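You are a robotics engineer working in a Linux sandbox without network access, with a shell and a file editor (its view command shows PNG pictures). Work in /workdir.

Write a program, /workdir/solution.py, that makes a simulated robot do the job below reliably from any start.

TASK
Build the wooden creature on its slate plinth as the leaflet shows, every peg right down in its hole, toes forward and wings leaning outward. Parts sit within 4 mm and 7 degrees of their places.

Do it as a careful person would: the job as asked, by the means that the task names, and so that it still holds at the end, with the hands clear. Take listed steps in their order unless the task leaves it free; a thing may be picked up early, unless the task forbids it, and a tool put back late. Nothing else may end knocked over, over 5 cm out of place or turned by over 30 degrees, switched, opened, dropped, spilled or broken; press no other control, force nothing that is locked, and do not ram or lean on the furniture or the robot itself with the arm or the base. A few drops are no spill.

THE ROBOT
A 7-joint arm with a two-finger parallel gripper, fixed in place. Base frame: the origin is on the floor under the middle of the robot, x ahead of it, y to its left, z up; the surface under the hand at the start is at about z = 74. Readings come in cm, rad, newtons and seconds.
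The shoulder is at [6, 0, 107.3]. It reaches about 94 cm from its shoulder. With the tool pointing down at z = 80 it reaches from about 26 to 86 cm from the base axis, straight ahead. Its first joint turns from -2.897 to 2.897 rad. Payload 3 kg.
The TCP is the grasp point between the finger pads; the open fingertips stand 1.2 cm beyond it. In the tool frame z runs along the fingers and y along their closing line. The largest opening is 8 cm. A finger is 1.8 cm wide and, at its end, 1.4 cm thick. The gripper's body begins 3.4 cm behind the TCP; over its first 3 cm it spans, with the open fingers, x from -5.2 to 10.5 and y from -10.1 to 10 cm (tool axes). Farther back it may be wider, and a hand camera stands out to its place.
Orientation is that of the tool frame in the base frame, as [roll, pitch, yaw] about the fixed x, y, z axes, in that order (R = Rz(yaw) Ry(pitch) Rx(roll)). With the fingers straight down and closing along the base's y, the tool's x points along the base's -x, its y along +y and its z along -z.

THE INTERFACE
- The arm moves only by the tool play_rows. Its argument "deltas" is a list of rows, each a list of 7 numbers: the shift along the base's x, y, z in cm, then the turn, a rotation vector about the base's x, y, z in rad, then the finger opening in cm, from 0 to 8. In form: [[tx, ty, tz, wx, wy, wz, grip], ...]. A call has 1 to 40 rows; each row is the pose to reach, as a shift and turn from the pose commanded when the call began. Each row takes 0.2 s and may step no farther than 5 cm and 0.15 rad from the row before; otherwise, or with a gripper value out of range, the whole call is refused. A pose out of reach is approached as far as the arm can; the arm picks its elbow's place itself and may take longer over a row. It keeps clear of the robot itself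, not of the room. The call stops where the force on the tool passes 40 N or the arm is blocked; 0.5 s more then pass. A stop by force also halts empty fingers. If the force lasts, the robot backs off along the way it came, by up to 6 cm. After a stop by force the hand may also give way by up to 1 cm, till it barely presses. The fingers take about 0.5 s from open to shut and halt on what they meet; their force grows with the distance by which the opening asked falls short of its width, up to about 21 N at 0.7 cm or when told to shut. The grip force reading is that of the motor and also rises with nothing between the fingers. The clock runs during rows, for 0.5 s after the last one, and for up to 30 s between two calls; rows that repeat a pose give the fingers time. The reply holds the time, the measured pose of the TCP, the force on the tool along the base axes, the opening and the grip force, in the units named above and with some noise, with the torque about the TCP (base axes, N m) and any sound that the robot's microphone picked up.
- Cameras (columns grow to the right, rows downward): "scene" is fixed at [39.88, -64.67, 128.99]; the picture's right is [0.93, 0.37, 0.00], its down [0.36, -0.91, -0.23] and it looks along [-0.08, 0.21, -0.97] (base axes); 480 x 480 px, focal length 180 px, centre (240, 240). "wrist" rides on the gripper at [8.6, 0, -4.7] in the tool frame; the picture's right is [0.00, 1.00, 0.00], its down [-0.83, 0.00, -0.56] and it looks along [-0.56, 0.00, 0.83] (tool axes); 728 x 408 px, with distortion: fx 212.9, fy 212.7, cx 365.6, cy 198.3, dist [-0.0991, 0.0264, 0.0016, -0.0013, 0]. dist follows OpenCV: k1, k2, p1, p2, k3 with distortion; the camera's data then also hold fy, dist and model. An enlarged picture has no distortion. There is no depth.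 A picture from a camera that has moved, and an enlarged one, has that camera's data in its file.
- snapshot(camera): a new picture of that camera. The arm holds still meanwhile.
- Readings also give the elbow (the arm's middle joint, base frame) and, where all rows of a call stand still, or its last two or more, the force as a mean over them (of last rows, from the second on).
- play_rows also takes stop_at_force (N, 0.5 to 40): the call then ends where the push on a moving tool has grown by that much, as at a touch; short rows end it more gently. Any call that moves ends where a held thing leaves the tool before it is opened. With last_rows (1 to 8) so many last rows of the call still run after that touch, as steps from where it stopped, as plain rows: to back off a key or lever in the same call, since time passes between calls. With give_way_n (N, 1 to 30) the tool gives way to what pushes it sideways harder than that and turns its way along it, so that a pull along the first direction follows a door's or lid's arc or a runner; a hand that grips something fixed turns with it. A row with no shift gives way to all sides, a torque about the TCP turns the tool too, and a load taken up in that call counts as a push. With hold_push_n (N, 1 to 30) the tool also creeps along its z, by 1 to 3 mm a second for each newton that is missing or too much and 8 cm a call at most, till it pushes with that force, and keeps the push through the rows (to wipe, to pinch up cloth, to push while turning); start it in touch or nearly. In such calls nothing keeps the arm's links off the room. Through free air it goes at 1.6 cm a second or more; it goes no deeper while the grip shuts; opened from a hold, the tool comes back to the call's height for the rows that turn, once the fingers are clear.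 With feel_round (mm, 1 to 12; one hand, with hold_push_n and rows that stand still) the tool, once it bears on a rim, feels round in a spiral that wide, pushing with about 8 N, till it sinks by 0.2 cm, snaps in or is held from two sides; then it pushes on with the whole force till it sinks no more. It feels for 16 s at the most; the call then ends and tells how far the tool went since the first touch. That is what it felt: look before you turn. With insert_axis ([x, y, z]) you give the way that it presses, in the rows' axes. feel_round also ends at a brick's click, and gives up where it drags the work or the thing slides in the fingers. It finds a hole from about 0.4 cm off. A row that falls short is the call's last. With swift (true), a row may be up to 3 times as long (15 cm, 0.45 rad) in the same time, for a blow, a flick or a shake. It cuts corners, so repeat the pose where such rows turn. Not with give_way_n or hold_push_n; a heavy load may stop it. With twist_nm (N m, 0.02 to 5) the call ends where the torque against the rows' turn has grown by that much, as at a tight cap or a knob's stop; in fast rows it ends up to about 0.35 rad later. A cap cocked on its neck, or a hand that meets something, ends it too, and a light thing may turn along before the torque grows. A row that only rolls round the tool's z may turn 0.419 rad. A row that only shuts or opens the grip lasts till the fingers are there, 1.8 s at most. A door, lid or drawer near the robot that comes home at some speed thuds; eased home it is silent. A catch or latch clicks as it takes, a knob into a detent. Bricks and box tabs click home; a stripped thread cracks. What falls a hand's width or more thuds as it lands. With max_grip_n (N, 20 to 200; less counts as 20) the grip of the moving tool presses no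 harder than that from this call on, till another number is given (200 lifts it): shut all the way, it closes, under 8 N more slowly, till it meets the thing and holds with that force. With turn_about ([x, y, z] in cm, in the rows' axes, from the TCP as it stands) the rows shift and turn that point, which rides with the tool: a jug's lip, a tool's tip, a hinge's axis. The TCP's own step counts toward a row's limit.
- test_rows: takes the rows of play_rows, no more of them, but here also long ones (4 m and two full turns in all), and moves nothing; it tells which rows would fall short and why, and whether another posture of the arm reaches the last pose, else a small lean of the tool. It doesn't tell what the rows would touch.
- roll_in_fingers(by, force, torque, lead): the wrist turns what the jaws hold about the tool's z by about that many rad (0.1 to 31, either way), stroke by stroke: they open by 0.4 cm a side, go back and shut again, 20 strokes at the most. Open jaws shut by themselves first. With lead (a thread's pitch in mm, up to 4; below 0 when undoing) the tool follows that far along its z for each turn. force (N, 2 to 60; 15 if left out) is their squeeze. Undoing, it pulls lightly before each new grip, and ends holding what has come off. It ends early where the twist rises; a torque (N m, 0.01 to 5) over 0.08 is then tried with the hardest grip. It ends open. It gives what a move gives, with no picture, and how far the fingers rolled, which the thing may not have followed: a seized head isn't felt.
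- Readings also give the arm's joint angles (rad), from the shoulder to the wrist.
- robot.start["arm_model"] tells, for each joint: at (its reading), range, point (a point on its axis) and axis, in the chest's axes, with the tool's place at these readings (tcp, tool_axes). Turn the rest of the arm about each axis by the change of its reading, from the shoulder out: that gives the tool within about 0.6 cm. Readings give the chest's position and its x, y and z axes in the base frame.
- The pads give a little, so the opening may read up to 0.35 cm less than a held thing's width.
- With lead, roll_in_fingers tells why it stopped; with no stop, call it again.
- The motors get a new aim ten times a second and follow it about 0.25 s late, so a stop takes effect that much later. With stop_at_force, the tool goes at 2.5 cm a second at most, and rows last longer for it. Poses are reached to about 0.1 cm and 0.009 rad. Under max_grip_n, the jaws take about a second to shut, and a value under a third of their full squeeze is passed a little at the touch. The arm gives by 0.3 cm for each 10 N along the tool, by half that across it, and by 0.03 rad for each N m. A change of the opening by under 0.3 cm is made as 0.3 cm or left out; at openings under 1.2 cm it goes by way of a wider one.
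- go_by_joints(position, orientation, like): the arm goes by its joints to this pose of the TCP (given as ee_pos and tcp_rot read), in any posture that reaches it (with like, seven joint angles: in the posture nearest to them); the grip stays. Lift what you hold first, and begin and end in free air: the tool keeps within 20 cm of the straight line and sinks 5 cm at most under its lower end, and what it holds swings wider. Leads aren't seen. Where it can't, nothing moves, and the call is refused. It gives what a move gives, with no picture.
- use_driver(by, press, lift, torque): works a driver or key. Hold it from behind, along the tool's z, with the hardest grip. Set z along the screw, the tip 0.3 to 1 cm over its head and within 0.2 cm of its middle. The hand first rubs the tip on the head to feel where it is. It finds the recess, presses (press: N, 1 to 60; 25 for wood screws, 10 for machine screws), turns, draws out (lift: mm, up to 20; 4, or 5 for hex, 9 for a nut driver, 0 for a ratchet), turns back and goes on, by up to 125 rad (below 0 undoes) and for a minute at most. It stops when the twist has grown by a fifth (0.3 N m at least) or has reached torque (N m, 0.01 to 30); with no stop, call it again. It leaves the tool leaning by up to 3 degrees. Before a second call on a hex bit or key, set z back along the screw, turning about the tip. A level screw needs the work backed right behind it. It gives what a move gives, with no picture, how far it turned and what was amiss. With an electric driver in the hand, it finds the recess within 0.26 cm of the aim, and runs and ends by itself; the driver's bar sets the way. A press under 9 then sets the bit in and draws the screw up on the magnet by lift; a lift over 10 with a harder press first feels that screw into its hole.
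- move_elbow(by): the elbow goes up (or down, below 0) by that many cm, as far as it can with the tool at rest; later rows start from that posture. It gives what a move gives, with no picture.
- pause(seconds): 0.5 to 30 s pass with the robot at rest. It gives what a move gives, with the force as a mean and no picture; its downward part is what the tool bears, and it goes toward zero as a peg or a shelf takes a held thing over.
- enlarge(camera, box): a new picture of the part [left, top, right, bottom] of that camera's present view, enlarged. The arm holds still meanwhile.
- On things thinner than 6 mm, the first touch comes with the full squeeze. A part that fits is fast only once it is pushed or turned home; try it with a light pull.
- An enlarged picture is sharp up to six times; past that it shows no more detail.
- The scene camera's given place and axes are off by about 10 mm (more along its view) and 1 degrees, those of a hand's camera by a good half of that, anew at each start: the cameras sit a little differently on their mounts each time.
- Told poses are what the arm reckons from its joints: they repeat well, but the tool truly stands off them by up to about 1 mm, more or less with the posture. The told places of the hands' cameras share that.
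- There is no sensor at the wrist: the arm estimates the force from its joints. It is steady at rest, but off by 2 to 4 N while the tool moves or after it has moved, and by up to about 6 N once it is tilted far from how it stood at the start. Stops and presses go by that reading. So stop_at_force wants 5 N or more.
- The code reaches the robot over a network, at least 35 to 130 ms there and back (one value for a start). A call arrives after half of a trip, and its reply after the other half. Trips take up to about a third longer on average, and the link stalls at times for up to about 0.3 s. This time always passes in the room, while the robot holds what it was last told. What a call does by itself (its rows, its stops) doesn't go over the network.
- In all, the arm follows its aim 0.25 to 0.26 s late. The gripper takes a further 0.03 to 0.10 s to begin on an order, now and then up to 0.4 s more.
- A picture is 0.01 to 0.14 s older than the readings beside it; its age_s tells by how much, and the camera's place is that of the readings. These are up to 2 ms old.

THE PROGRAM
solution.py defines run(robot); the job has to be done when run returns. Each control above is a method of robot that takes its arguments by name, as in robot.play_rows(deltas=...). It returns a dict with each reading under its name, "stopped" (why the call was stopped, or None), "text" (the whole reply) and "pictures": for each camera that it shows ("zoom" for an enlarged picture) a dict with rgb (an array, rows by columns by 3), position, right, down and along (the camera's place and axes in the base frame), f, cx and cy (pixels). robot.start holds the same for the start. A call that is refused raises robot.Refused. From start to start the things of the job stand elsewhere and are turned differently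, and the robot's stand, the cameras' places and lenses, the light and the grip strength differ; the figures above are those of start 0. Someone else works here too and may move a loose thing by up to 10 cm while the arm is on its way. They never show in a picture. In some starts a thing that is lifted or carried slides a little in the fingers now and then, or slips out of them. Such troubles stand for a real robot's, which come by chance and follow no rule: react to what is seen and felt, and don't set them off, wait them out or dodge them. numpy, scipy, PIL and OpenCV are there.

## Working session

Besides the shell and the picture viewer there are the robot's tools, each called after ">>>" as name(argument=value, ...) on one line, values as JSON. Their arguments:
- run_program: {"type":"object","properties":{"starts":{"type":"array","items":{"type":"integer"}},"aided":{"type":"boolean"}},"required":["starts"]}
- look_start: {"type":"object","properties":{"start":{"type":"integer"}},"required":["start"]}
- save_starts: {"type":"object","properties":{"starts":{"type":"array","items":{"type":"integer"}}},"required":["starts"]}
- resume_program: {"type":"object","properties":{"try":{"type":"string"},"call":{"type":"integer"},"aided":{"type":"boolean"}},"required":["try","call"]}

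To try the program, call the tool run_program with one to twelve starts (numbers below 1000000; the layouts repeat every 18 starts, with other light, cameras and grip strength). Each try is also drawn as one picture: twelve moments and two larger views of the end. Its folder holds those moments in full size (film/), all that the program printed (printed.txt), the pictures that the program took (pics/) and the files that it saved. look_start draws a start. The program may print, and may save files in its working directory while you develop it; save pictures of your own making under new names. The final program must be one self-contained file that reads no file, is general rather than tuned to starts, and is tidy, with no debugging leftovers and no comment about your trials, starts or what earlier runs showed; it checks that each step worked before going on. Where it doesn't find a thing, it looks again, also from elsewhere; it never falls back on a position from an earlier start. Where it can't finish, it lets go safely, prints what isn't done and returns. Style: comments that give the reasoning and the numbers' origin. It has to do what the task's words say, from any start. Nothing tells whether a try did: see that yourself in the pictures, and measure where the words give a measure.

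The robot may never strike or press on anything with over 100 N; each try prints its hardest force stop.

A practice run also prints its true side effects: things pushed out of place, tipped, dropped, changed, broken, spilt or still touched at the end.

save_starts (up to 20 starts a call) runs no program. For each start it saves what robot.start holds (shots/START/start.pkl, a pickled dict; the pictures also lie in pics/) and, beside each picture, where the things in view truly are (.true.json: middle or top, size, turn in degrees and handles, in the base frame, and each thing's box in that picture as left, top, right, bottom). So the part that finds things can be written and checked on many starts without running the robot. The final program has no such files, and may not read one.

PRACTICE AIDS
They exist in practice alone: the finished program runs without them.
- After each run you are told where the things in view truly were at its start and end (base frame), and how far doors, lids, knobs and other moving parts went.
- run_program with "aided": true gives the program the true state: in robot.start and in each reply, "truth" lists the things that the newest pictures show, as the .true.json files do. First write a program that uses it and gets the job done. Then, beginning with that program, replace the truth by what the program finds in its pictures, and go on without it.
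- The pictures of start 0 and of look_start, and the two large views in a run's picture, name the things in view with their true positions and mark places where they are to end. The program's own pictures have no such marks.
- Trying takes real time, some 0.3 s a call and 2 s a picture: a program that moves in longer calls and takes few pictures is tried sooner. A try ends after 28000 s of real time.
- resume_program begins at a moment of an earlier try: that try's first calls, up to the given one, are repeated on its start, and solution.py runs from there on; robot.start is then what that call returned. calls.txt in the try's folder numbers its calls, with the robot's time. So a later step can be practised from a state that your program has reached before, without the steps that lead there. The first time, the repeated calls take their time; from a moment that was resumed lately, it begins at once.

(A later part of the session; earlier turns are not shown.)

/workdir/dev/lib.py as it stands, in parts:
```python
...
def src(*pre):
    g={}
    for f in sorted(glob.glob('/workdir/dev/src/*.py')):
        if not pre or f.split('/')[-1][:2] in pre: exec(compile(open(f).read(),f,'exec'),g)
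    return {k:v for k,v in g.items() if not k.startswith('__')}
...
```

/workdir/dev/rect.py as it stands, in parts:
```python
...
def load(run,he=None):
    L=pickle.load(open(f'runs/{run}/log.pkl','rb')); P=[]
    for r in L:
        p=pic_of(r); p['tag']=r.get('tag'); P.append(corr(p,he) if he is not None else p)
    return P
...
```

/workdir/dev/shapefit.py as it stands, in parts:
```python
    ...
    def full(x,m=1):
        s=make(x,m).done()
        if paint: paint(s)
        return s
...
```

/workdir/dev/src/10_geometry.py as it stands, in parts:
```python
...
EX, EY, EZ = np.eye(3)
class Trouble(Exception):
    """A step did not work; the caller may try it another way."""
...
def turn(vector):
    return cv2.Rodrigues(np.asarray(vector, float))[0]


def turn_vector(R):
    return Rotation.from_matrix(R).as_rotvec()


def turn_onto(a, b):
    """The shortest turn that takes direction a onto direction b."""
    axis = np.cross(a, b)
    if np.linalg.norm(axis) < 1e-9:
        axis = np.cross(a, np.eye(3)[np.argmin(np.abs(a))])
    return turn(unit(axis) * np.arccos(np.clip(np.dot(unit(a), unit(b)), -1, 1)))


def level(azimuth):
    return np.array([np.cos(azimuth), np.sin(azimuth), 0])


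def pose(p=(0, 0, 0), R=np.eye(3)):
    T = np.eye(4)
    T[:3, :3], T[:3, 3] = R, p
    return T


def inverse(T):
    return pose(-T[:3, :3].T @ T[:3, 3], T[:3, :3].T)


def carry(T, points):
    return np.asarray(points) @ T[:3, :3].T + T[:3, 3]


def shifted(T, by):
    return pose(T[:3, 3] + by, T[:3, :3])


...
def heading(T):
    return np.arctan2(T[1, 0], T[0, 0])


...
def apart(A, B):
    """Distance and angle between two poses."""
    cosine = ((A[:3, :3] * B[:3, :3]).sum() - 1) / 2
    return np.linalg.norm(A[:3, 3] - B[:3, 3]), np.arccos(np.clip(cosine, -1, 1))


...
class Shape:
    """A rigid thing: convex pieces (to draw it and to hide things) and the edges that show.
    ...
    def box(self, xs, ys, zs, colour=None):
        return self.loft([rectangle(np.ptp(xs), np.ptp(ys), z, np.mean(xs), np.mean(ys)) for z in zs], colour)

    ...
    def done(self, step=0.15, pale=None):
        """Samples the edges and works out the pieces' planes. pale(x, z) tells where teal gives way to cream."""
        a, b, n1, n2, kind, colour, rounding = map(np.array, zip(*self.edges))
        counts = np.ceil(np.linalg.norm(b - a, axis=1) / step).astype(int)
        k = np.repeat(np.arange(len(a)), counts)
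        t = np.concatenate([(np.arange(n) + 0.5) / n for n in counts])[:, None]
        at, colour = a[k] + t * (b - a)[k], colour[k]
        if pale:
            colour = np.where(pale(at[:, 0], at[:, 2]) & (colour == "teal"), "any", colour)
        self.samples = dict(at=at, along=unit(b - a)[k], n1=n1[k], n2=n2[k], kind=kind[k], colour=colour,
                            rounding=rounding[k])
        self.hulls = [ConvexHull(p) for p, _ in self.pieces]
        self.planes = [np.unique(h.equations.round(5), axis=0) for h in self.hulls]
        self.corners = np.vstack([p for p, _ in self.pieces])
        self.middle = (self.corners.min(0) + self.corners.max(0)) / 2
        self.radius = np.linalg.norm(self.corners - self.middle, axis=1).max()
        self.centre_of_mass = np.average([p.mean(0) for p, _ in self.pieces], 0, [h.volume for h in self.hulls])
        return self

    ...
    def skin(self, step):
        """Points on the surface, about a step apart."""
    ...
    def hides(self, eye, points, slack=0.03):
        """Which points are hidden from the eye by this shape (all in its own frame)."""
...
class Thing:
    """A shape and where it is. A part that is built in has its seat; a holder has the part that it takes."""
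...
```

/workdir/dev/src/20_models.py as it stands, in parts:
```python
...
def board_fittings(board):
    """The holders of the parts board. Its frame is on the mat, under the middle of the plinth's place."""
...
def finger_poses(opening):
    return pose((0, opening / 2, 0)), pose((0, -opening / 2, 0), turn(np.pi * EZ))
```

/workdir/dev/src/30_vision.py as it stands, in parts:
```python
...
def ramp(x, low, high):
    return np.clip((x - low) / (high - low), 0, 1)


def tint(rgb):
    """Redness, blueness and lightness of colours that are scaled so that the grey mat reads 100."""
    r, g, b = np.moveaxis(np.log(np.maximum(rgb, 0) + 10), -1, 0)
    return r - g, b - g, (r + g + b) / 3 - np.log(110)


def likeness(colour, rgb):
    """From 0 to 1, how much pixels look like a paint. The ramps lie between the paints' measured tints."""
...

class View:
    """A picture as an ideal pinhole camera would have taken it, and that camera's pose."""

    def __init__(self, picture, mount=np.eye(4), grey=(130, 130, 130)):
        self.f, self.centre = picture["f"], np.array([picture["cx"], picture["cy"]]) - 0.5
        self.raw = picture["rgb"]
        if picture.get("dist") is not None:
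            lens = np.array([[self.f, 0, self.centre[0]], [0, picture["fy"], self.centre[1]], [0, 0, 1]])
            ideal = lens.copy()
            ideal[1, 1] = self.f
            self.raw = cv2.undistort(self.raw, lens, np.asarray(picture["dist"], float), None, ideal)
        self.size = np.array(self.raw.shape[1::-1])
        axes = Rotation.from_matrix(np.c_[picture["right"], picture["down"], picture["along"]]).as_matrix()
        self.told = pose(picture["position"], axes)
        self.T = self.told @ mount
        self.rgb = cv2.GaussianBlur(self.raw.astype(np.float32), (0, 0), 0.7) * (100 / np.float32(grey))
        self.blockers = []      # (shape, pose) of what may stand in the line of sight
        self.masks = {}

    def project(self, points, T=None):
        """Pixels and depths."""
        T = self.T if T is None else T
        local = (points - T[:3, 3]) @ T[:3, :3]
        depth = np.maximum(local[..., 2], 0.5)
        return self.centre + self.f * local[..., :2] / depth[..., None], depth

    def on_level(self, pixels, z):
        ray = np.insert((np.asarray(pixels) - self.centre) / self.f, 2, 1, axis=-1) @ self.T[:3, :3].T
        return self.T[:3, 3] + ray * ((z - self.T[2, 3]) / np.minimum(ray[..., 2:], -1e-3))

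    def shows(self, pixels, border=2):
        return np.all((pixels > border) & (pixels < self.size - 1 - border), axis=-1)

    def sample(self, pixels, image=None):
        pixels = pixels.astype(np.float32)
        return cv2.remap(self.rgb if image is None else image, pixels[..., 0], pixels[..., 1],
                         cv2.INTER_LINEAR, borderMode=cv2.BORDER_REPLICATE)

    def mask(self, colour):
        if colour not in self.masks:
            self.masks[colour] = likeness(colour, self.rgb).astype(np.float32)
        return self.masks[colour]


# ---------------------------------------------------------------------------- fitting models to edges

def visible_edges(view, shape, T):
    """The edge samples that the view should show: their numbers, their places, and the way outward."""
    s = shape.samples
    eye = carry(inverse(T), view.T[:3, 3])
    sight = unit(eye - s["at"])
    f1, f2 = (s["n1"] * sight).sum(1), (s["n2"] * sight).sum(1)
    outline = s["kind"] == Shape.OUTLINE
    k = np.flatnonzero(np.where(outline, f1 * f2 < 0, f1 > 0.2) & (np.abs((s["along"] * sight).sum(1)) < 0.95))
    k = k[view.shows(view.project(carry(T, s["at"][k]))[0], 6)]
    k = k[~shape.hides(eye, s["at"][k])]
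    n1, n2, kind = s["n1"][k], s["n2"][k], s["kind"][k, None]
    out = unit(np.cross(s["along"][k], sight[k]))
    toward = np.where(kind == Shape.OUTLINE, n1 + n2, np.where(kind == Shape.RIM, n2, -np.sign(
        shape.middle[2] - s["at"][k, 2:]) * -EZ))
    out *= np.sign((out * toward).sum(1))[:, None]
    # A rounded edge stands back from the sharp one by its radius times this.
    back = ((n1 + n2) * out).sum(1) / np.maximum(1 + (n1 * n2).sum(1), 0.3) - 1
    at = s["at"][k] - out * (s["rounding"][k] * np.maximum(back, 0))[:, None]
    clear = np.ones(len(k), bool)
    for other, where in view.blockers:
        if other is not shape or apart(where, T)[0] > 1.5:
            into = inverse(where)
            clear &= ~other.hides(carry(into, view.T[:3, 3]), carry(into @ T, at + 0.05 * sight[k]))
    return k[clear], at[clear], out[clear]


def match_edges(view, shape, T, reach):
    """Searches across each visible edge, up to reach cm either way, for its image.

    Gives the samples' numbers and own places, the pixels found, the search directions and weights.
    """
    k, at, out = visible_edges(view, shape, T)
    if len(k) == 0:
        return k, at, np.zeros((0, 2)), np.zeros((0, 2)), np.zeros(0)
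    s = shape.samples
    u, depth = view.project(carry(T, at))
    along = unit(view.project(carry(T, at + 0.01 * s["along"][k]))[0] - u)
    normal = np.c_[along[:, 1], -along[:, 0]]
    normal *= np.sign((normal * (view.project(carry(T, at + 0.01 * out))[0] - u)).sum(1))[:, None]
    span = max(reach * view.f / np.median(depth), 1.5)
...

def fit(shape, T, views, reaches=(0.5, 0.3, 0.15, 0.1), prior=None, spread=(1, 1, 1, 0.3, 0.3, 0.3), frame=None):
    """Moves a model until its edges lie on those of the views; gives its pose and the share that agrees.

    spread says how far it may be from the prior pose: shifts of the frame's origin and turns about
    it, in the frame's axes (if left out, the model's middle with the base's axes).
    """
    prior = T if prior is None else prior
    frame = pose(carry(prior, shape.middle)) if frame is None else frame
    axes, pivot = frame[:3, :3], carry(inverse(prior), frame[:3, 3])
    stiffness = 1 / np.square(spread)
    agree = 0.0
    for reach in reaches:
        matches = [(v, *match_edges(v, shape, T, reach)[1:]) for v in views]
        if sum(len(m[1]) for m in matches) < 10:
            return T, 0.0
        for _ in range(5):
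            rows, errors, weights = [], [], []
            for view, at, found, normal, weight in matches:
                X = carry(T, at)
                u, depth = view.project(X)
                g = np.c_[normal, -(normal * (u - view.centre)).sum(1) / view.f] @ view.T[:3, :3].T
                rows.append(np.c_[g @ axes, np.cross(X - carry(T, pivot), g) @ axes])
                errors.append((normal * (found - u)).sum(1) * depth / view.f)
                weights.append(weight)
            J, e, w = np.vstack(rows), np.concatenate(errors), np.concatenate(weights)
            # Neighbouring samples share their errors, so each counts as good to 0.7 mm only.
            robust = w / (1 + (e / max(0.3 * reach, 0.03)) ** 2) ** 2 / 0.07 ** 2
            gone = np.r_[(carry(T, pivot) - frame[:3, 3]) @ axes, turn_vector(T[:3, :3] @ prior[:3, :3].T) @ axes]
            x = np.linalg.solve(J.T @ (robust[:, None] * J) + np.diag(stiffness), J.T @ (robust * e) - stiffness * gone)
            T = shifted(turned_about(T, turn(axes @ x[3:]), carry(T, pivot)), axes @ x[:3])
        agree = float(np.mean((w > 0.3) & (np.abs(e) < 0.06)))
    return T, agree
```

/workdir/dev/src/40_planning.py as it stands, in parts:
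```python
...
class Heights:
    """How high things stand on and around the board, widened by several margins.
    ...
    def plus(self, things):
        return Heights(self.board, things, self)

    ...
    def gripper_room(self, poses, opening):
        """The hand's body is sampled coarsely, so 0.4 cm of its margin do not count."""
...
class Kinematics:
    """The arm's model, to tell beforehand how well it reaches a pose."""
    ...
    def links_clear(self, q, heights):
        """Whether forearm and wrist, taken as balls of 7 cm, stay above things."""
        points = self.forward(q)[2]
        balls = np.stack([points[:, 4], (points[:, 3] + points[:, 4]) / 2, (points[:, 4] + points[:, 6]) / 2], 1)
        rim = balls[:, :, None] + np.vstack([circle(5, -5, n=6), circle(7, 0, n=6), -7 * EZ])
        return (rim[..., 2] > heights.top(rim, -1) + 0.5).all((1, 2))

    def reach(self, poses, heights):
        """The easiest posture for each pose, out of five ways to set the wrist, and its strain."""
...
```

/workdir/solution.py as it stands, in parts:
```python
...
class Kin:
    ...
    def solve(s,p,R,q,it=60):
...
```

```bash
cd /workdir && python - <<'EOF'
import re
p='dev/src/10_geometry.py'; s=open(p).read()
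s=s.replace("""        self.centre_of_mass = np.average([p.mean(0) for p, _ in self.pieces], 0, [h.volume for h in self.hulls])
""","""        cones = np.array([[*h.points[k], h.points.mean(0)] for h in self.hulls for k in h.simplices])
        self.centre_of_mass = np.average(cones.mean(1), 0, np.abs(np.linalg.det(cones[:, :3] - cones[:, 3:])))
""")
open(p,'w').write(s)
p='dev/src/30_vision.py'; s=open(p).read()
a=s.index('class View:'); b=s.index('# ---------------------------------------------------------------------------- fitting')
s=s[:a]+'''class View:
    """A picture as an ideal pinhole camera would have taken it, and that camera's pose."""

    def __init__(self, picture, mount=np.eye(4), grey=(130, 130, 130), blockers=()):
        self.f, self.centre = picture["f"], np.array([picture["cx"], picture["cy"]]) - 0.5
        self.raw = picture["rgb"]
        if picture.get("dist") is not None:
            lens = np.array([[self.f, 0, self.centre[0]], [0, picture["fy"], self.centre[1]], [0, 0, 1]])
            ideal = lens.copy()
            ideal[1, 1] = self.f
            self.raw = cv2.undistort(self.raw, lens, np.asarray(picture["dist"], float), None, ideal)
        self.size = np.array(self.raw.shape[1::-1])
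        axes = Rotation.from_matrix(np.c_[picture["right"], picture["down"], picture["along"]]).as_matrix()
        self.told = pose(picture["position"], axes)
        self.T = self.told @ mount
        self.blockers = list(blockers)      # the gripper, and what it holds
        self.balance(grey)

    def balance(self, grey):
        self.rgb = cv2.GaussianBlur(self.raw.astype(np.float32), (0, 0), 0.7) * (100 / np.float32(grey))
        self.masks = {}

    def project(self, points, T=None):
        """Pixels and depths."""
        T = self.T if T is None else T
        local = (points - T[:3, 3]) @ T[:3, :3]
        depth = np.maximum(local[..., 2], 0.5)
        return self.centre + self.f * local[..., :2] / depth[..., None], depth

    def on_level(self, pixels, z):
        ray = np.insert((np.asarray(pixels) - self.centre) / self.f, 2, 1, axis=-1) @ self.T[:3, :3].T
        return self.T[:3, 3] + ray * ((z - self.T[2, 3]) / np.minimum(ray[..., 2:], -1e-3))

    def shows(self, pixels, border=2):
        return np.all((pixels > border) & (pixels < self.size - 1 - border), axis=-1)

    def sample(self, pixels, image=None):
        pixels = pixels.astype(np.float32)
        return cv2.remap(self.rgb if image is None else image, pixels[..., 0], pixels[..., 1],
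                         cv2.INTER_LINEAR, borderMode=cv2.BORDER_REPLICATE)

    def mask(self, colour):
        if colour not in self.masks:
            like = likeness(colour, self.rgb)
            if colour == "cream":   # its hue is nearly the table's, but it holds more blue than what is around it
                size = int(2.2 * self.f / (self.T[2, 3] - TABLE)) | 1
                blue = cv2.GaussianBlur(np.log(self.rgb[..., 2] + 10), (0, 0), 1)
                like *= ramp(cv2.morphologyEx(blue, cv2.MORPH_TOPHAT, np.ones((size, size))), 0.07, 0.17)
            self.masks[colour] = like.astype(np.float32)
        return self.masks[colour]

    def outlines(self, shape, T):
        """The pieces' outlines in the picture, with their colours."""
        return [(cv2.convexHull(self.project(carry(T, corners))[0].astype(np.float32))[:, 0], colour)
                for corners, colour in shape.pieces]

    def covered(self, things, margin=0):
        """The pixels that these things take up."""
        image = np.zeros(self.raw.shape[:2], np.uint8)
        for thing in things:
            for outline, _ in self.outlines(thing.shape, thing.T):
                cv2.fillConvexPoly(image, np.round(outline).astype(np.int32), 1)
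        return cv2.dilate(image, np.ones((2 * margin + 1,) * 2)) > 0


'''+s[b:]
s=s.replace('''def visible_edges(view, shape, T):
    """The edge samples that the view should show: their numbers, their places, and the way outward."""''','''def in_the_way(view, shape, T, others):
    """Those of the other things that may hide a part of the shape."""
    eye, middle = view.T[:3, 3], carry(T, shape.middle)
    sight = middle - eye
    return [other for other in [*view.blockers, *others] if np.linalg.norm(
        other.middle - eye - sight * np.clip((other.middle - eye) @ sight / (sight @ sight), 0, 1)
    ) < shape.radius + other.shape.radius]


def visible_edges(view, shape, T, others=()):
    """The edge samples that the view should show: their numbers, their places, and the way outward."""''')
s=s.replace('''    toward = np.where(kind == Shape.OUTLINE, n1 + n2, np.where(kind == Shape.RIM, n2, -np.sign(
        shape.middle[2] - s["at"][k, 2:]) * -EZ))
    out *= np.sign((out * toward).sum(1))[:, None]
''','''    out *= np.sign((out * np.where(kind == Shape.OUTLINE, n1 + n2, n2)).sum(1))[:, None]
''')
s=s.replace('''    for other, where in view.blockers:
        if other is not shape or apart(where, T)[0] > 1.5:
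            into = inverse(where)
            clear &= ~other.hides(carry(into, view.T[:3, 3]), carry(into @ T, at + 0.05 * sight[k]))
''','''    for other in in_the_way(view, shape, T, others):
        into = inverse(other.T)
        clear &= ~other.shape.hides(carry(into, view.T[:3, 3]), carry(into @ T, at + 0.3 * sight[k]), -0.03)
''')
s=s.replace("def match_edges(view, shape, T, reach):","def match_edges(view, shape, T, reach, others=()):").replace("k, at, out = visible_edges(view, shape, T)","k, at, out = visible_edges(view, shape, T, others)")
s=s.replace("def fit(shape, T, views, reaches=(0.5, 0.3, 0.15, 0.1), prior=None, spread=(1, 1, 1, 0.3, 0.3, 0.3), frame=None):","def fit(shape, T, views, others=(), reaches=(0.5, 0.3, 0.15, 0.1), spread=(1, 1, 1, 0.3, 0.3, 0.3), prior=None,\n        frame=None):")
s=s.replace("*match_edges(v, shape, T, reach)[1:])","*match_edges(v, shape, T, reach, others)[1:])")
s=s.replace("rows, errors, weights = [], [], []","rows, errors, weights, pixels = [], [], [], []").replace("""                weights.append(weight)
""","""                weights.append(weight)
                pixels.append(depth / view.f)
""").replace("(np.abs(e) < 0.06)))","(np.abs(e) < 0.045 + 0.5 * np.concatenate(pixels))))")
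s+='''

# ---------------------------------------------------------------------------- finding things

def best_match(features, templates, angles):
    """Slides turned templates over feature maps of the same scale; gives score, row, column and angle.

    Each template is a function of the template's own x and y in cells; its weights add up to zero.
    """
    best = (-np.inf, 0, 0, 0)
    for angle in angles:
        score = sum(cv2.filter2D(feature.astype(np.float32), -1, template(angle).astype(np.float32))
                    for feature, template in zip(features, templates))
        best = max(best, (score.max(), *np.unravel_index(score.argmax(), score.shape), angle))
    return best


def contrast(inside, around, cell, half):
    """A template that takes the mean over some rectangles less the mean over the rest of others."""
    grid = np.stack(np.meshgrid(*[np.arange(-round(half / cell), round(half / cell) + 1) * cell] * 2, indexing="ij"), -1)

    def template(angle):
        x, y = np.moveaxis(grid @ turn(angle * EZ)[:2, :2], -1, 0)
        first, second = (np.any([(x > a) & (x < b) & (y > c) & (y < d) for a, b, c, d in boxes], 0)
                         for boxes in (inside, around))
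        return first / first.sum() - (second & ~first) / (second & ~first).sum()
    return template


def from_above(view, T, cell, half):
    """The picture laid onto the level square around T; gives its tints and the cells' places."""
    steps = np.arange(-half, half + cell / 2, cell)
    places = carry(T, np.stack(np.broadcast_arrays(steps[:, None], steps, 0.0), -1))
    pixels, depth = view.project(places)
    seen = view.shows(pixels) & (depth > 1)
    return [np.where(seen, t, np.median(t[seen]) if seen.any() else 0) for t in tint(view.sample(pixels))], places


def find_board(view):
    """The grey mat is less warm in hue than the table around it, and the plinth on it is darker."""
    (red, blue, light), places = from_above(view, pose((40, 0, MAT)), 1.0, 90)
    cool = np.clip(blue - red, -0.6, 0.15)
    mat, plinth = (*BOARD_X, *BOARD_Y), (-8.5, 8.5, -4.8, 4.8)
    score, i, j, angle = best_match((cool, -0.5 * light), (contrast([mat], [(-43, 43, -25, 13)], 1.0, 50),
                                                           contrast([plinth], [(-12, 12, -9, 7.5)], 1.0, 50)),
                                    np.radians(np.arange(0, 360, 3)))
    return pose(places[i, j], turn(angle * EZ)), score


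def find_plinth(view, near, within):
    """Looks for the four dark holes, up to some cm from where they are expected."""
    (_, _, light), places = from_above(view, near, 0.15, within + 6)
    holes = [(x - l / 2, x + l / 2, y - 0.54, y + 0.54) for x, l in ((4, 1.08), (-3.4, 1.68)) for y in (-1.5, 1.5)]
    dark = np.minimum(cv2.morphologyEx(light, cv2.MORPH_BLACKHAT, np.ones((15, 15))), 0.5)
    score, i, j, angle = best_match([dark], [contrast(holes, [(-6, 6.5, -3.3, 3.3)], 0.15, 7.5)], np.arange(-5, 6) * 0.035)
    return pose(places[i, j], near[:3, :3] @ turn(angle * EZ)), score


def calibrate(views, plinth, mount, reach):
    """The camera's true mount and the plinth's pose that together explain all views of the plinth."""
    matches = [match_edges(view, PLINTH, T, reach, others)[1:] for view, T, others in views]

    def unpack(x):
        return pose(x[:3], turn(x[3:6])), pose(x[6:9], turn(x[9] * EZ))

    def misfit(x):
        mount, plinth = unpack(x)
        errors = []
        for (view, _, _), (at, found, normal, weight) in zip(views, matches):
            pixels, depth = view.project(carry(plinth, at), view.told @ mount)
            errors.append(((found - pixels) * normal).sum(1) * depth / view.f * weight)
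        # Weak priors: the mount is off by about 6 mm and 0.6 degrees, and the plinth stands on the mat.
        return np.concatenate([*errors, 0.1 * x[:3], 6 * x[3:6], [3 * (x[8] - MAT - PLINTH_HEIGHT)]])

    start = np.r_[mount[:3, 3], turn_vector(mount[:3, :3]), plinth[:3, 3], heading(plinth)]
    rough = least_squares(misfit, start, loss="soft_l1", f_scale=0.2).x
    return unpack(least_squares(misfit, rough, loss="cauchy", f_scale=0.06).x)


def silhouette_guesses(view, shape, spot, floor, rests):
    """Poses of the shape near the spot whose outline matches the paint there, the best first, with scores."""
    centre, depth = view.project(spot)
    scale = 6 * depth / view.f                      # 6 pixels to the cm are enough for this
    half = int(6 * (1.5 * shape.radius + 2))
    crop = np.array([[scale, 0, half - scale * centre[0]], [0, scale, half - scale * centre[1]]])
    paint = view.mask(shape.colour) + (view.mask("orange") if shape is TAIL else 0)
    paint, peg = (cv2.warpAffine(cv2.blur(mask, (max(1, round(1 / scale)),) * 2), crop, (2 * half + 1,) * 2)
                  for mask in (paint, view.mask("peg")))
    guesses = []
    for down in rests:
        lying = turn_onto(down, -EZ)
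        best = []
        for yaw in np.arange(24) * np.pi / 12:
            R = turn(yaw * EZ) @ lying
            T = pose(spot - R @ shape.middle, R)
            T[2, 3] += floor - carry(T, shape.corners)[:, 2].min()
            outlines = [(outline * scale, colour) for outline, colour in view.outlines(shape, T)]
            corners = np.vstack([outline for outline, _ in outlines])
            corner, size = corners.min(0) - 4, np.ceil(np.ptp(corners, axis=0)).astype(int) + 9
            if size.max() > 2 * half:
                continue
            image = np.zeros(size[::-1], np.uint8)
            for outline, colour in sorted(outlines, key=lambda o: o[1] != "peg"):
                cv2.fillConvexPoly(image, np.round(16 * (outline - corner)).astype(np.int32), 1 + (colour != "peg"), shift=4)
            inside, pegs = image == 2, image == 1
            ring = (cv2.dilate(image, np.ones((7, 7))) > 0) & ~inside
            score = cv2.matchTemplate(paint, np.float32(inside / inside.sum() - ring / ring.sum()), cv2.TM_CCORR)
            if pegs.sum() > 10:
                score += 0.15 * (cv2.matchTemplate(peg, np.float32(pegs / pegs.sum()), cv2.TM_CCORR) - 0.7)
            _, top, _, place = cv2.minMaxLoc(score)
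            middle = carry(T, shape.middle)
            moved = view.project(middle)[0] + (np.array(place) - crop[:, 2] - corner) / scale
            best.append((top, shifted(T, view.on_level(moved, middle[2]) - middle)))
        guesses += [g for g, before, after in zip(best, best[-1:] + best, best[1:] + best[:1])
                    if g[0] >= max(before[0], after[0])]
    return sorted(guesses, key=lambda g: -g[0])


'''
open(p,'w').write(s)
EOF
cat > dev/src/50_arm.py <<'EOF'
# ---------------------------------------------------------------------------- moving the arm

DOWN = np.diag([-1.0, 1.0, -1.0])       # fingers down; the wrist camera is on the robot's side and looks outward


def radial(point):
    return np.arctan2(point[1], point[0] - Kinematics.SHOULDER[0])


def glide(A, B, extra=0):
    """The straight way between two poses, as a function of its share; extra adds full turns of the wrist."""
    swing = turn_onto(A[:3, 2], B[:3, 2])
    roll = turn_vector(A[:3, :3].T @ swing.T @ B[:3, :3])[2]
    roll -= 2 * np.pi * np.sign(roll) * extra
    swing = turn_vector(swing)

    def way(t):
        return pose(A[:3, 3] + t * (B[:3, 3] - A[:3, 3]), turn(t * swing) @ A[:3, :3] @ turn(t * roll * EZ))
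    way.length, way.angle = apart(A, B)[0], np.hypot(np.linalg.norm(swing), roll)
    return way


def stepped(ways, length, angle, eased=False):
    """Poses along the ways, no farther apart than length and angle."""
    poses = []
    for way in ways:
        n = int(np.ceil(max(way.length / length, way.angle / angle) * (1.25 if eased else 1)))
        t = np.arange(1, n + 1) / max(n, 1)
        poses += map(way, t - np.sin(2 * np.pi * t) / (8 * np.pi) if eased else t)
        poses += [way(1)] * (eased and n > 0)       # the arm lags, so it would cut the corner without this
    return poses


class Arm:
    def __init__(self, robot):
        self.robot, self.kinematics = robot, Kinematics(robot.start)
        self.grip = robot.start["opening"]
        self.load = None        # what is held: a Thing whose pose is in the tool frame
        self.note(robot.start)

    def note(self, reply):
        self.T = pose(reply["ee_pos"], Rotation.from_euler("xyz", reply["tcp_rot"]).as_matrix())
        self.q, self.force = np.array(reply["joint angles"]), np.array(reply["wrist_force"])
        self.opening, self.stopped = reply["opening"], reply["stopped"]

    def rows(self, poses):
        """Rows count from the measured pose, so that each call makes up for what the last fell short by."""
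        return [[*map(float, P[:3, 3] - self.T[:3, 3]), *map(float, turn_vector(P[:3, :3] @ self.T[:3, :3].T)),
                 float(self.grip)] for P in poses]

    def play(self, poses, **options):
        """Goes through the poses; tells whether it got to the end without a stop."""
        while poses:
            count = next((k for k, P in enumerate(poses) if k == 40 or apart(P, self.T)[1] > 2.8), len(poses))
            self.note(self.robot.play_rows(deltas=self.rows(poses[:count]), **options))
            if self.stopped or apart(self.T, poses[count - 1])[0] > 1:
                return False
            poses = poses[count:]
        return True

    def move(self, T, step=2.0, **options):
        return self.play(stepped([glide(self.T, T)], step, 0.1) or [T], **options)

    def settle(self, T):
        """Takes out the last fraction of a millimetre."""
        for _ in range(3):
            distance, angle = apart(self.T, T)
            if distance < 0.03 and angle < 0.004 or not self.move(T):
                break

    def set_grip(self, opening):
        self.grip = np.clip(opening, 0, 8)
        self.play([self.T] * 2)

    def room(self, poses, heights):
        room = heights.gripper_room(poses, self.opening if self.load else max(self.grip, self.opening))
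        if self.load:
            room = np.minimum(room, heights.room(poses, carry(self.load.T, self.load.shape.skin(0.4))))
        return room

    def ways_to(self, goal, heights, extra):
        """Up, across and down, no higher than needed; None if there is no clear way."""
        start = self.T
        ends = self.room([start, goal], heights).min()
        for rise in (0, 2, 4, 7, 10, 14, 19, 25):
            z = min(start[2, 3], goal[2, 3]) + rise
            corners = [shifted(T, EZ * max(0, z - T[2, 3])) for T in (start, goal)]
            ways = [glide(start, corners[0]), glide(*corners, extra), glide(corners[1], goal)]
            if self.room([corners[0]] + stepped(ways[1:2], 1.5, 0.1), heights).min() >= (1.5 if rise else np.clip(ends, 0.5, 1.5)):
                return ways
        return None

    def strain_after(self, poses, heights):
        """Follows the poses with the arm's model; infinite if it gets stuck or a link would touch."""
        q, strain = self.q[None], np.zeros(1)
        for P in poses:
            q, strain = self.kinematics.solve(P[None], q, 8)
            if not np.isfinite(strain[0]) or not self.kinematics.links_clear(q, heights)[0]:
                return np.inf
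        return strain[0]

    def in_reach(self, poses):
        """The robot's own verdict; it chooses the elbow's place, so it may differ from the model's."""
        poses = poses[::-1][::len(poses) // 38 + 1][::-1]
        return not poses or "fall short" not in self.robot.test_rows(deltas=self.rows(poses))["text"]

    def go_by_rows(self, goal, heights, then=()):
        """Tries the wrist's turn both ways round; then are poses that have to be in reach afterwards."""
        options = []
        for extra in (0, 1):
            ways = self.ways_to(goal, heights, extra)
            if ways and ways[1].angle < 5.8:
                poses = stepped(ways + [glide(A, B) for A, B in zip([goal, *then], then)], 8, 0.4)
                strain = self.strain_after(poses, heights)
                options.append((min(strain, 9) + 0.2 * ways[1].angle, ways, poses))
                if strain < 0.5:
                    break
        for _, ways, poses in sorted(options, key=lambda option: option[0]):
            if self.in_reach(poses):
                if not self.play(stepped(ways, 3.0 if self.load else 4.5, 0.14, eased=True)):
                    raise Trouble(f"the arm was stopped on its way ({self.stopped})")
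                return True
        return False

    def travel(self, goal, heights, then=()):
        """Goes to the goal, if need be by way of a change of posture high above the things."""
        if self.go_by_rows(goal, heights, then):
            return
        # Going by the joints may stray 20 cm sideways and 5 cm down, so it is done high up and near the robot.
        def aloft(T):
            return [pose(Kinematics.SHOULDER + radius * level(radial(T[:3, 3])), T[:3, :3]) for radius in (55, 45, 65)]

        if not any(self.go_by_rows(T, heights) for T in aloft(self.T)):
            raise Trouble("there is no way up")
        posture = self.kinematics.reach([[goal, *then][-1]], heights)[0]
        for T in aloft(goal):
            like = self.kinematics.solve(T[None], posture)[0][0]
            try:
                self.note(self.robot.go_by_joints(position=T[:3, 3].tolist(), like=like.tolist(),
                                                  orientation=Rotation.from_matrix(T[:3, :3]).as_euler("xyz").tolist()))
            except self.robot.Refused:
                continue
            if self.go_by_rows(goal, heights, then):
                return
        raise Trouble("the arm finds no way there")

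    def blockers(self):
        return [Thing(PALM, self.T)] + [Thing(FINGER, self.T @ F) for F in finger_poses(self.opening)]


class Camera:
    """The wrist camera, with its true mount and its colour balance."""

    def __init__(self, arm):
        self.arm, self.lens = arm, arm.robot.start["pictures"]["wrist"]
        self.told = inverse(arm.T) @ View(self.lens).told
        self.mount, self.grey = np.eye(4), np.full(3, 130.0)

    def shoot(self, target, field):
        """An enlarged picture of field cm to all sides of the target."""
        lens, (height, width) = self.lens, self.lens["rgb"].shape[:2]
        x, y, depth = carry(inverse(self.arm.T @ self.told @ self.mount), target)
        off = np.array([x, y]) / depth
        off *= 1 + lens["dist"][0] * (off @ off) + lens["dist"][1] * (off @ off) ** 2
        half = np.clip(lens["f"] * field / depth, height / 12, height / 2) * np.array([width / height, 1])
        centre = np.clip(lens["f"] * off + (lens["cx"], lens["cy"]), half, (width, height) - half)
        reply = self.arm.robot.enlarge(camera="wrist", box=np.r_[centre - half, centre + half].round(1).tolist())
        return View(reply["pictures"]["zoom"], self.mount, self.grey, self.arm.blockers())

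    def stand(self, target, sight, distance, R):
        """The tool's pose, turned as R, from which the camera sees the target along sight."""
        return pose(target - distance * sight - R @ (self.told @ self.mount)[:3, 3], R)

    def look(self, target, sight, distance, field, heights, turns=None):
        """Sees the target along sight, with as little turning as may be; None if it can't be done."""
        if turns is None:
            turns = [self.arm.T[:3, :3]] + [turn((radial(target) + yaw) * EZ) @ turn(pitch * EY) @ DOWN
                                            for yaw in np.arange(-3, 5) * np.pi / 4 for pitch in (0, -0.35, 0.35)]
        seen = [sight @ R @ self.told[:3, :3] for R in turns]
        # The fingers fill the lower third of the picture.
        stands = [self.stand(target, sight, distance + more, R) for R, (x, y, z) in zip(turns, seen)
                  if abs(x) < 0.8 * z and -0.62 * z < y < 0.05 * z for more in (0, 4)]
        stands = [T for T, room in zip(stands, self.arm.room(stands, heights) if stands else ()) if room >= 1.5]
        if not stands:
            return None
        costs = self.arm.kinematics.reach(stands, heights)[1] + [
            0.8 * apart(T, self.arm.T)[1] + 0.1 * np.linalg.norm((T @ self.told)[:3, 3] - target) for T in stands]
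        for k in np.argsort(costs)[:3]:
            try:
                if np.isfinite(costs[k]):
                    self.arm.travel(stands[k], heights)
                    return self.shoot(target, field)
            except Trouble:
                pass
        return None


def slanting(azimuth, tilt):
    """A line of sight that leans from straight down toward the azimuth."""
    return np.sin(tilt) * level(azimuth) - np.cos(tilt) * EZ


EOF
cat > dev/src/60_workshop.py <<'EOF'
# ---------------------------------------------------------------------------- what is where

class Workshop:
    """The robot's picture of the board and the parts, kept up to date by looking."""

    def __init__(self, robot):
        self.arm = Arm(robot)
        self.camera = Camera(self.arm)
        self.parts = []
        self.find_plinth()

    def set_board(self, board):
        self.board, self.holders = board, board_fittings(board)
        self.plinth = Thing(PLINTH, shifted(board, PLINTH_HEIGHT * EZ))
        self.furniture = Heights(board, [Thing(BOARD, board), Thing(SURROUNDINGS, board), *self.holders])

    def things(self, without=None):
        return [thing for thing in (self.plinth, *self.holders, *self.parts) if thing is not without]

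    def heights(self, without=None):
        return self.furniture.plus([thing for thing in (self.plinth, *self.parts) if thing is not without])

    def unexplored(self):
        """Until the parts are found, the tallest one (the tail in its holder) may be anywhere."""
        return self.furniture.plus([Thing(Shape("parts", "any").box((-50, 50), (-30, 40), (0, 10.5)).done(10.0), self.board)])

    def board_views(self):
        """Wide pictures, first the one at hand, then from high up all around."""
        yield View(self.arm.robot.start["pictures"]["scene"])
        for azimuth in (0, -0.7, 0.7, -1.4, 1.4):
            self.arm.move(shifted(self.arm.T, (115 - self.arm.T[2, 3]) * EZ), 4)
            self.arm.move(pose(Kinematics.SHOULDER + 48 * level(azimuth) + 8 * EZ, turn(azimuth * EZ) @ DOWN), 4)
            yield View(self.arm.robot.snapshot(camera="wrist")["pictures"]["wrist"])

    def find_plinth(self):
        """Finds the board, then calibrates the wrist camera on the plinth's edges and holes."""
        for wide in self.board_views():
            board, score = find_board(wide)
            if score < 0.2:
                continue
            self.set_board(board)
            target, heights = self.plinth.T[:3, 3], self.unexplored()
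            view = self.camera.look(target, slanting(radial(target), 0.2), 26, 13, heights)
            plinth, score = find_plinth(view, self.plinth.T, 6) if view else (None, 0)
            if score > 0.12:
                break
        else:
            raise Trouble("the plinth is not to be seen")
        mat = view.project(carry(plinth, np.stack(np.broadcast_arrays(
            np.arange(-18, 18.0)[:, None], np.arange(-14, -6.0), -PLINTH_HEIGHT), -1)))[0]
        self.camera.grey = np.median(view.sample(mat, view.raw)[view.shows(mat)], 0)
        view.balance(self.camera.grey)
        self.set_board(shifted(plinth, -PLINTH_HEIGHT * EZ))
        views, target = [], plinth[:3, 3]
        # Sideways steps show how the camera is turned, turns of the hand where it sits: (yaw, pitch, azimuth, tilt).
        for yaw, pitch, azimuth, tilt in ((0, 0, 1.2, 0.6), (0, 0, -1.2, 0.6), (0, -0.3, 0, 0.85), (1.5, 0, 1.5, 0.3),
                                          (1.5, 0.5, 0, 0.3), (-1.5, 0.4, -1.5, 0), (-1.5, -0.25, -1.5, 0.7), (0, 0, 0, 0.4)):
            if view:
                near, score = find_plinth(view, plinth, 2)
                near, agree = fit(PLINTH, near, [view], spread=(1, 1, 1, 0.02, 0.02, 0.1))
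                if agree > 0.4:
                    views.append((view, inverse(view.T) @ near))
                    self.camera.mount, plinth = calibrate([(v, v.T @ T, ()) for v, T in views], plinth, self.camera.mount, 0.1)
            R = turn((radial(target) + yaw) * EZ) @ turn(pitch * EY) @ DOWN
            view = self.camera.look(target, slanting(radial(target) + azimuth, tilt), 17, 9, heights, [R])
        if len(views) < 4:
            raise Trouble("the camera could not be calibrated")
        self.set_board(shifted(plinth, -PLINTH_HEIGHT * EZ))
        self.dev_views, self.dev_last = views, view

    def survey_views(self):
        """Overlapping pictures of the board and of the table around it."""
        heights, views = self.unexplored(), []
        for x, y in ((-30, 8), (-30, -15), (0, -15), (30, -15), (30, 8), (15, 24), (-15, 24)):
            target = carry(self.board, (x, y, 0))
            far = np.linalg.norm(target[:2]) > 65
            turns = [turn((heading(self.board) - np.pi / 2) * EZ) @ turn(pitch * EY) @ DOWN for pitch in (0.25, 0)]
            views.append(self.camera.look(target, slanting(radial(target), 0.35 if far else 0.1), 28, 15, heights, turns))
        return [view for view in views if view]


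EOF
cat > dev/src/90_run.py <<'EOF'
def run(robot):
    shop = Workshop(robot)
    print(shop.camera.mount[:3, 3].round(2), turn_vector(shop.camera.mount[:3, :3]).round(4), shop.plinth.T[:3, 3].round(2), np.degrees(heading(shop.plinth.T)).round(2), shop.camera.grey, len(shop.dev_views))
    shop.views = shop.survey_views()
    print(len(shop.views))
    return shop
EOF
cat > dev/recorder.py <<'EOF'


# DEV ONLY
import pickle, time, traceback
_run = run
class _Rec:
    def __init__(s, r): s._r, s.start, s.Refused, s.log = r, r.start, r.Refused, [('start', {}, _Rec.pack(r.start))]
    @staticmethod
    def pack(rep):
        rep = dict(rep); rep['pictures'] = {k: dict(p, rgb=cv2.imencode('.png', p['rgb'], [16, 1])[1]) for k, p in (rep.get('pictures') or {}).items()}; return rep
    def __getattr__(s, n):
        def f(**kw):
            try: rep = getattr(s._r, n)(**kw)
            except s.Refused as e: s.log.append((n, kw, str(e))); raise
            s.log.append((n, kw, s.pack(rep))); return rep
        return f
def run(robot):
    r = _Rec(robot); globals()['REC'] = r; t0 = time.time(); c0 = time.process_time()
    try: _run(r)
    except Exception: traceback.print_exc(file=sys.stdout)
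    finally:
        pickle.dump(r.log, open('rec.pkl', 'wb')); print('calls', len(r.log), 'pictures', sum(n in ('enlarge', 'snapshot') for n, _, _ in r.log), 'wall', round(time.time() - t0), 'cpu', round(time.process_time() - c0))
EOF
cat > dev/build.sh <<'EOF'
#!/bin/bash
# build.sh [final]
cd /workdir; cat dev/src/*.py > solution.py
if [ "$1" != final ]; then cat dev/recorder.py >> solution.py; [ -n "$1" ] && cat "$1" >> solution.py; fi
python -c "import ast;ast.parse(open('solution.py').read())" && wc -l solution.py
EOF
chmod +x dev/build.sh; cat >> dev/lib.py <<'EOF'
class Refused(Exception): pass
class Done(BaseException): pass
def unpack(rep):
    rep=dict(rep); rep['pictures']={k:dict(p,rgb=cv2.imdecode(p['rgb'],1)) for k,p in rep['pictures'].items()}; return rep
def rundir(n): return sorted(glob.glob(f'/workdir/runs/{int(n):03d}_*'))[0]
class Replay:
    Refused=Refused
    def __init__(s,n,stop=None):
        s.log=pickle.load(open(rundir(n)+'/rec.pkl','rb')); s.start=unpack(s.log[0][2]); s.k=0; s.stop=stop
    def __getattr__(s,n):
        def f(**kw):
            s.k+=1
            if s.k>=len(s.log) or (s.stop and s.k>s.stop): raise Done()
            m,kw0,rep=s.log[s.k]
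            if m!=n: print('DIVERGED at',s.k,n,m); raise Done()
            if isinstance(rep,str): raise Refused(rep)
            return unpack(rep)
        return f
EOF
cd dev && cat > fb.py <<'EOF'
from lib import *
import time
G=src('10','20','30'); globals().update(G)
for n in range(36):
    s=pickle.load(open(f'../shots/{n}/start.pkl','rb')); t=time.time(); T,sc=find_board(View(s['pictures']['scene'])); print(n,T[:2,3],round(np.degrees(heading(T))),round(float(sc),2),end=' | ')
print(time.time()-t)
EOF
python fb.py
```

```text
0 [14. 12.] -63 0.55 | 1 [-14.  14.] 81 0.49 | 2 [11. 13.] -63 0.53 | 3 [101. -90.] -90 0.5 | 4 [10. 11.] -78 0.53 | 5 [58.  0.] 90 0.39 | 6 [-14.  -9.] 96 0.48 | 7 [11. 14.] -57 0.51 | 8 [57. 28.] 90 0.45 | 9 [59.  3.] 90 0.42 | 10 [-11.  13.] 102 0.59 | 11 [14. 11.] -81 0.52 | 12 [11. 15.] -87 0.53 | 13 [-5. 20.] 90 0.51 | 14 [ 78. -76.] 117 0.48 | 15 [-9. 13.] 57 0.45 | 16 [-10.  17.] 63 0.51 | 17 [-11.  13.] 81 0.52 | 18 [ -3. -17.] 117 0.51 | 19 [58. 11.] 90 0.41 | 20 [-12. -10.] 96 0.49 | 21 [-15.   4.] 90 0.58 | 22 [-17.   6.] 90 0.52 | 23 [-9. 15.] 63 0.49 | 24 [-14.   3.] 90 0.56 | 25 [15. 30.] -147 0.45 | 26 [21. 33.] -96 0.52 | 27 [57.  2.] 90 0.47 | 28 [-14.   4.] 90 0.69 | 29 [  8. -13.] -129 0.49 | 30 [ 9. 13.] -57 0.56 | 31 [-13.  14.] 72 0.53 | 32 [58.  9.] 90 0.47 | 33 [20. 26.] -90 0.55 | 34 [-38.   1.] 45 0.48 | 35 [-9. 15.] 63 0.48 | 0.6095969676971436
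```

```bash
cd /workdir && python - <<'EOF'
p='dev/src/30_vision.py'; s=open(p).read()
a=s.index('def find_board(view):'); b=s.index('def find_plinth(')
s=s[:a]+'''def find_board(view):
    """The mat is less warm in hue than the table around it and has teal things on it; the plinth is darker."""
    (red, blue, light), places = from_above(view, pose((40, 0, MAT)), 1.0, 90)
    mat, plinth = (*BOARD_X, *BOARD_Y), (-8.5, 8.5, -4.8, 4.8)
    middling = ramp(blue - red, -0.3, -0.12) * ramp(np.median(light) - light, -0.7, -0.4)
    dark = np.minimum(cv2.medianBlur(light.astype(np.float32), 5) - cv2.blur(light, (25, 25)), 0).clip(-0.3)
    score, i, j, angle = best_match((middling + 4 * ramp(-red, 0.25, 0.45), -dark),
                                    (contrast([mat], [(-43, 43, -25, 13)], 1.0, 50),
                                     contrast([plinth], [(-12, 12, -9, 7.5)], 1.0, 50)), np.radians(np.arange(0, 360, 3)))
    return pose(places[i, j], turn(angle * EZ)), score


'''+s[b:]
open(p,'w').write(s)
EOF
cd dev; python fb.py
```

```text
0 [ 43. -39.] 45 1.15 | 1 [56. 15.] 90 0.96 | 2 [57. 12.] 90 1.23 | 3 [60.  6.] 90 1.13 | 4 [56. -9.] 93 0.83 | 5 [58. -1.] 90 0.95 | 6 [58.  3.] 90 1.17 | 7 [59. -8.] 90 1.05 | 8 [57. 29.] 90 1.19 | 9 [59.  3.] 90 1.07 | 10 [59. -8.] 90 1.16 | 11 [57. -2.] 93 1.11 | 12 [58. -1.] 90 1.12 | 13 [58.  3.] 96 1.08 | 14 [57.  8.] 90 1.2 | 15 [59. -3.] 90 1.13 | 16 [ 40. -41.] 45 0.73 | 17 [60.  9.] 90 1.2 | 18 [ 43. -41.] 45 1.13 | 19 [57. 13.] 93 0.99 | 20 [59. 12.] 90 1.25 | 21 [57.  4.] 90 1.01 | 22 [58. -9.] 90 1.13 | 23 [56.  4.] 96 0.79 | 24 [59.  0.] 90 1.23 | 25 [ 87. -20.] -126 0.8 | 26 [60. 29.] 90 1.15 | 27 [57.  2.] 90 1.12 | 28 [57. -7.] 93 1.0 | 29 [55.  5.] 93 0.82 | 30 [59. -5.] 90 1.17 | 31 [55.  2.] 96 1.04 | 32 [58.  9.]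 90 1.23 | 33 [59. -3.] 90 1.09 | 34 [ 40. -43.] 48 1.1 | 35 [59.  8.] 90 1.26 | 0.5182685852050781
```

```bash
cd /workdir && sed -i 's/middling = ramp(blue - red, -0.3, -0.12) \*/middling = ramp(blue - red - np.median(blue - red), 0.08, 0.25) */' dev/src/30_vision.py && cd dev && python fb.py
```

```text
0 [ 43. -39.] 45 1.14 | 1 [56. 16.] 87 0.91 | 2 [57. 12.] 90 1.21 | 3 [60.  6.] 90 1.0 | 4 [56. -9.] 90 1.18 | 5 [58. -1.] 90 0.87 | 6 [58.  3.] 90 1.16 | 7 [59. -8.] 90 1.06 | 8 [57. 29.] 90 1.1 | 9 [59.  3.] 90 1.07 | 10 [58. -8.] 90 1.14 | 11 [57. -2.] 93 1.12 | 12 [58. -1.] 90 1.17 | 13 [58.  4.] 96 1.06 | 14 [57.  8.] 90 1.19 | 15 [59. -3.] 90 1.1 | 16 [ 40. -42.] 45 1.05 | 17 [60.  9.] 90 1.2 | 18 [ 43. -41.] 45 0.84 | 19 [57. 13.] 93 0.92 | 20 [60. 12.] 90 1.19 | 21 [57.  5.] 87 0.99 | 22 [57. -9.] 87 0.85 | 23 [58.  5.] 90 0.93 | 24 [59.  0.] 90 1.2 | 25 [57. -8.] 99 1.01 | 26 [59. 29.] 90 0.98 | 27 [57.  2.] 90 1.11 | 28 [58. -7.] 93 1.03 | 29 [56. -3.] 90 1.09 | 30 [59. -5.] 90 1.17 | 31 [55.  2.] 96 1.03 | 32 [58.  9.] 90 1.12 | 33 [59. -3.] 90 0.95 | 34 [ 40. -43.] 45 0.9 | 35 [59.  8.] 90 1.18 | 0.5489192008972168
```

```bash
cd /workdir && sed -i 's/np.arange(-5, 6) \* 0.035/np.arange(-7, 8) * 0.035/' dev/src/30_vision.py && sed -i 's/if score < 0.2:/if score < 0.7:/' dev/src/60_workshop.py && dev/build.sh
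```

```text
1304 solution.py
```

>>> run_program(starts=[3])

```text
start 3: the program ran to its end; ended at 0 s after 0 calls; force stops 0; side effects: none; picture: runs/011_start3/film.png
truly, at the start (base frame, cm): slim front leg middle [67.7, -4.1, 75.3], turned 49.0 degrees; slim front leg middle [70.9, 30.9, 75.3], turned 29.0 degrees; big hind leg middle [74.8, 9.9, 78.0], turned -25.0 degrees; big hind leg middle [80.1, -15.8, 78.0], turned -43.0 degrees; creature body middle [56.0, -13.6, 77.1], turned -90.0 degrees; creature neck middle [70.7, 23.5, 75.8], turned -2.0 degrees; plumed tail middle [75.0, -8.8, 79.7], turned -90.0 degrees; red crest middle [65.0, -25.1, 77.1], turned -90.0 degrees; orange crest middle [56.0, -25.6, 76.6], turned -90.0 degrees; left wing middle [76.0, -2.6, 74.9], turned -138.0 degrees; right wing middle [64.1, 34.8, 75.7], turned 0.0 degrees; yellow ruff middle [56.0, 32.5, 75.9], turned -90.0 degrees; creature head middle [44.1, 33.5, 75.7], turned -77.0 degrees; cream horn middle [60.8, 27.7, 75.3], turned -61.0 degrees; cream horn middle [74.0, 47.3, 74.7], turned -58.0 degrees; slate plinth middle [58.5, 7.0, 75.9], turned -90.0 degrees
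truly, at the end (base frame, cm): slim front leg middle [67.7, -4.1, 75.3], turned 49.0 degrees; slim front leg middle [70.9, 30.9, 75.3], turned 29.0 degrees; big hind leg middle [74.8, 9.9, 78.0], turned -25.0 degrees; big hind leg middle [80.1, -15.8, 78.0], turned -43.0 degrees; creature body middle [56.0, -13.6, 77.1], turned -90.0 degrees; creature neck middle [70.7, 23.5, 75.8], turned -2.0 degrees; plumed tail middle [75.0, -8.8, 79.7], turned -90.0 degrees; red crest middle [65.0, -25.1, 77.1], turned -90.0 degrees; orange crest middle [56.0, -25.6, 76.6], turned -90.0 degrees; left wing middle [76.0, -2.6, 74.9], turned -138.0 degrees; right wing middle [64.1, 34.8, 75.7], turned 0.0 degrees; yellow ruff middle [56.0, 32.5, 75.9], turned -90.0 degrees; creature head middle [44.1, 33.5, 75.7], turned -77.0 degrees; cream horn middle [60.8, 27.7, 75.3], turned -61.0 degrees; cream horn middle [74.0, 47.3, 74.7], turned -58.0 degrees; slate plinth middle [58.5, 7.0, 75.9], turned -90.0 degrees
Traceback (most recent call last):
  File "solution.py", line 1301, in run
    try: _run(r)
         ~~~~^^^
  File "solution.py", line 1278, in run
    shop = Workshop(robot)
  File "solution.py", line 1205, in __init__
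    self.find_plinth()
    ~~~~~~~~~~~~~~~~^^
  File "solution.py", line 1238, in find_plinth
    view = self.camera.look(target, slanting(radial(target), 0.2), 26, 13, heights)
  File "solution.py", line 1179, in look
    costs = self.arm.kinematics.reach(stands, heights)[1] + [
            ~~~~~~~~~~~~~~~~~~~~~~~~~^^^^^^^^^^^^^^^^^
  File "solution.py", line 893, in reach
    q, strain = self.solve(many, q)
                ~~~~~~~~~~^^^^^^^^^
  File "solution.py", line 860, in solve
    turns = Rotation.from_matrix(poses[:, :3, :3] @ R.transpose(0, 2, 1), assume_valid=True).as_rotvec()
            ~~~~~~~~~~~~~~~~~~~~^^^^^^^^^^^^^^^^^^^^^^^^^^^^^^^^^^^^^^^^^^^^^^^^^^^^^^^^^^^^
  File "scipy/spatial/transform/_rotation.pyx", line 1014, in scipy.spatial.transform._rotation.Rotation.from_matrix
TypeError: from_matrix() got an unexpected keyword argument 'assume_valid'
calls 1 pictures 0 wall 1 cpu 1
```

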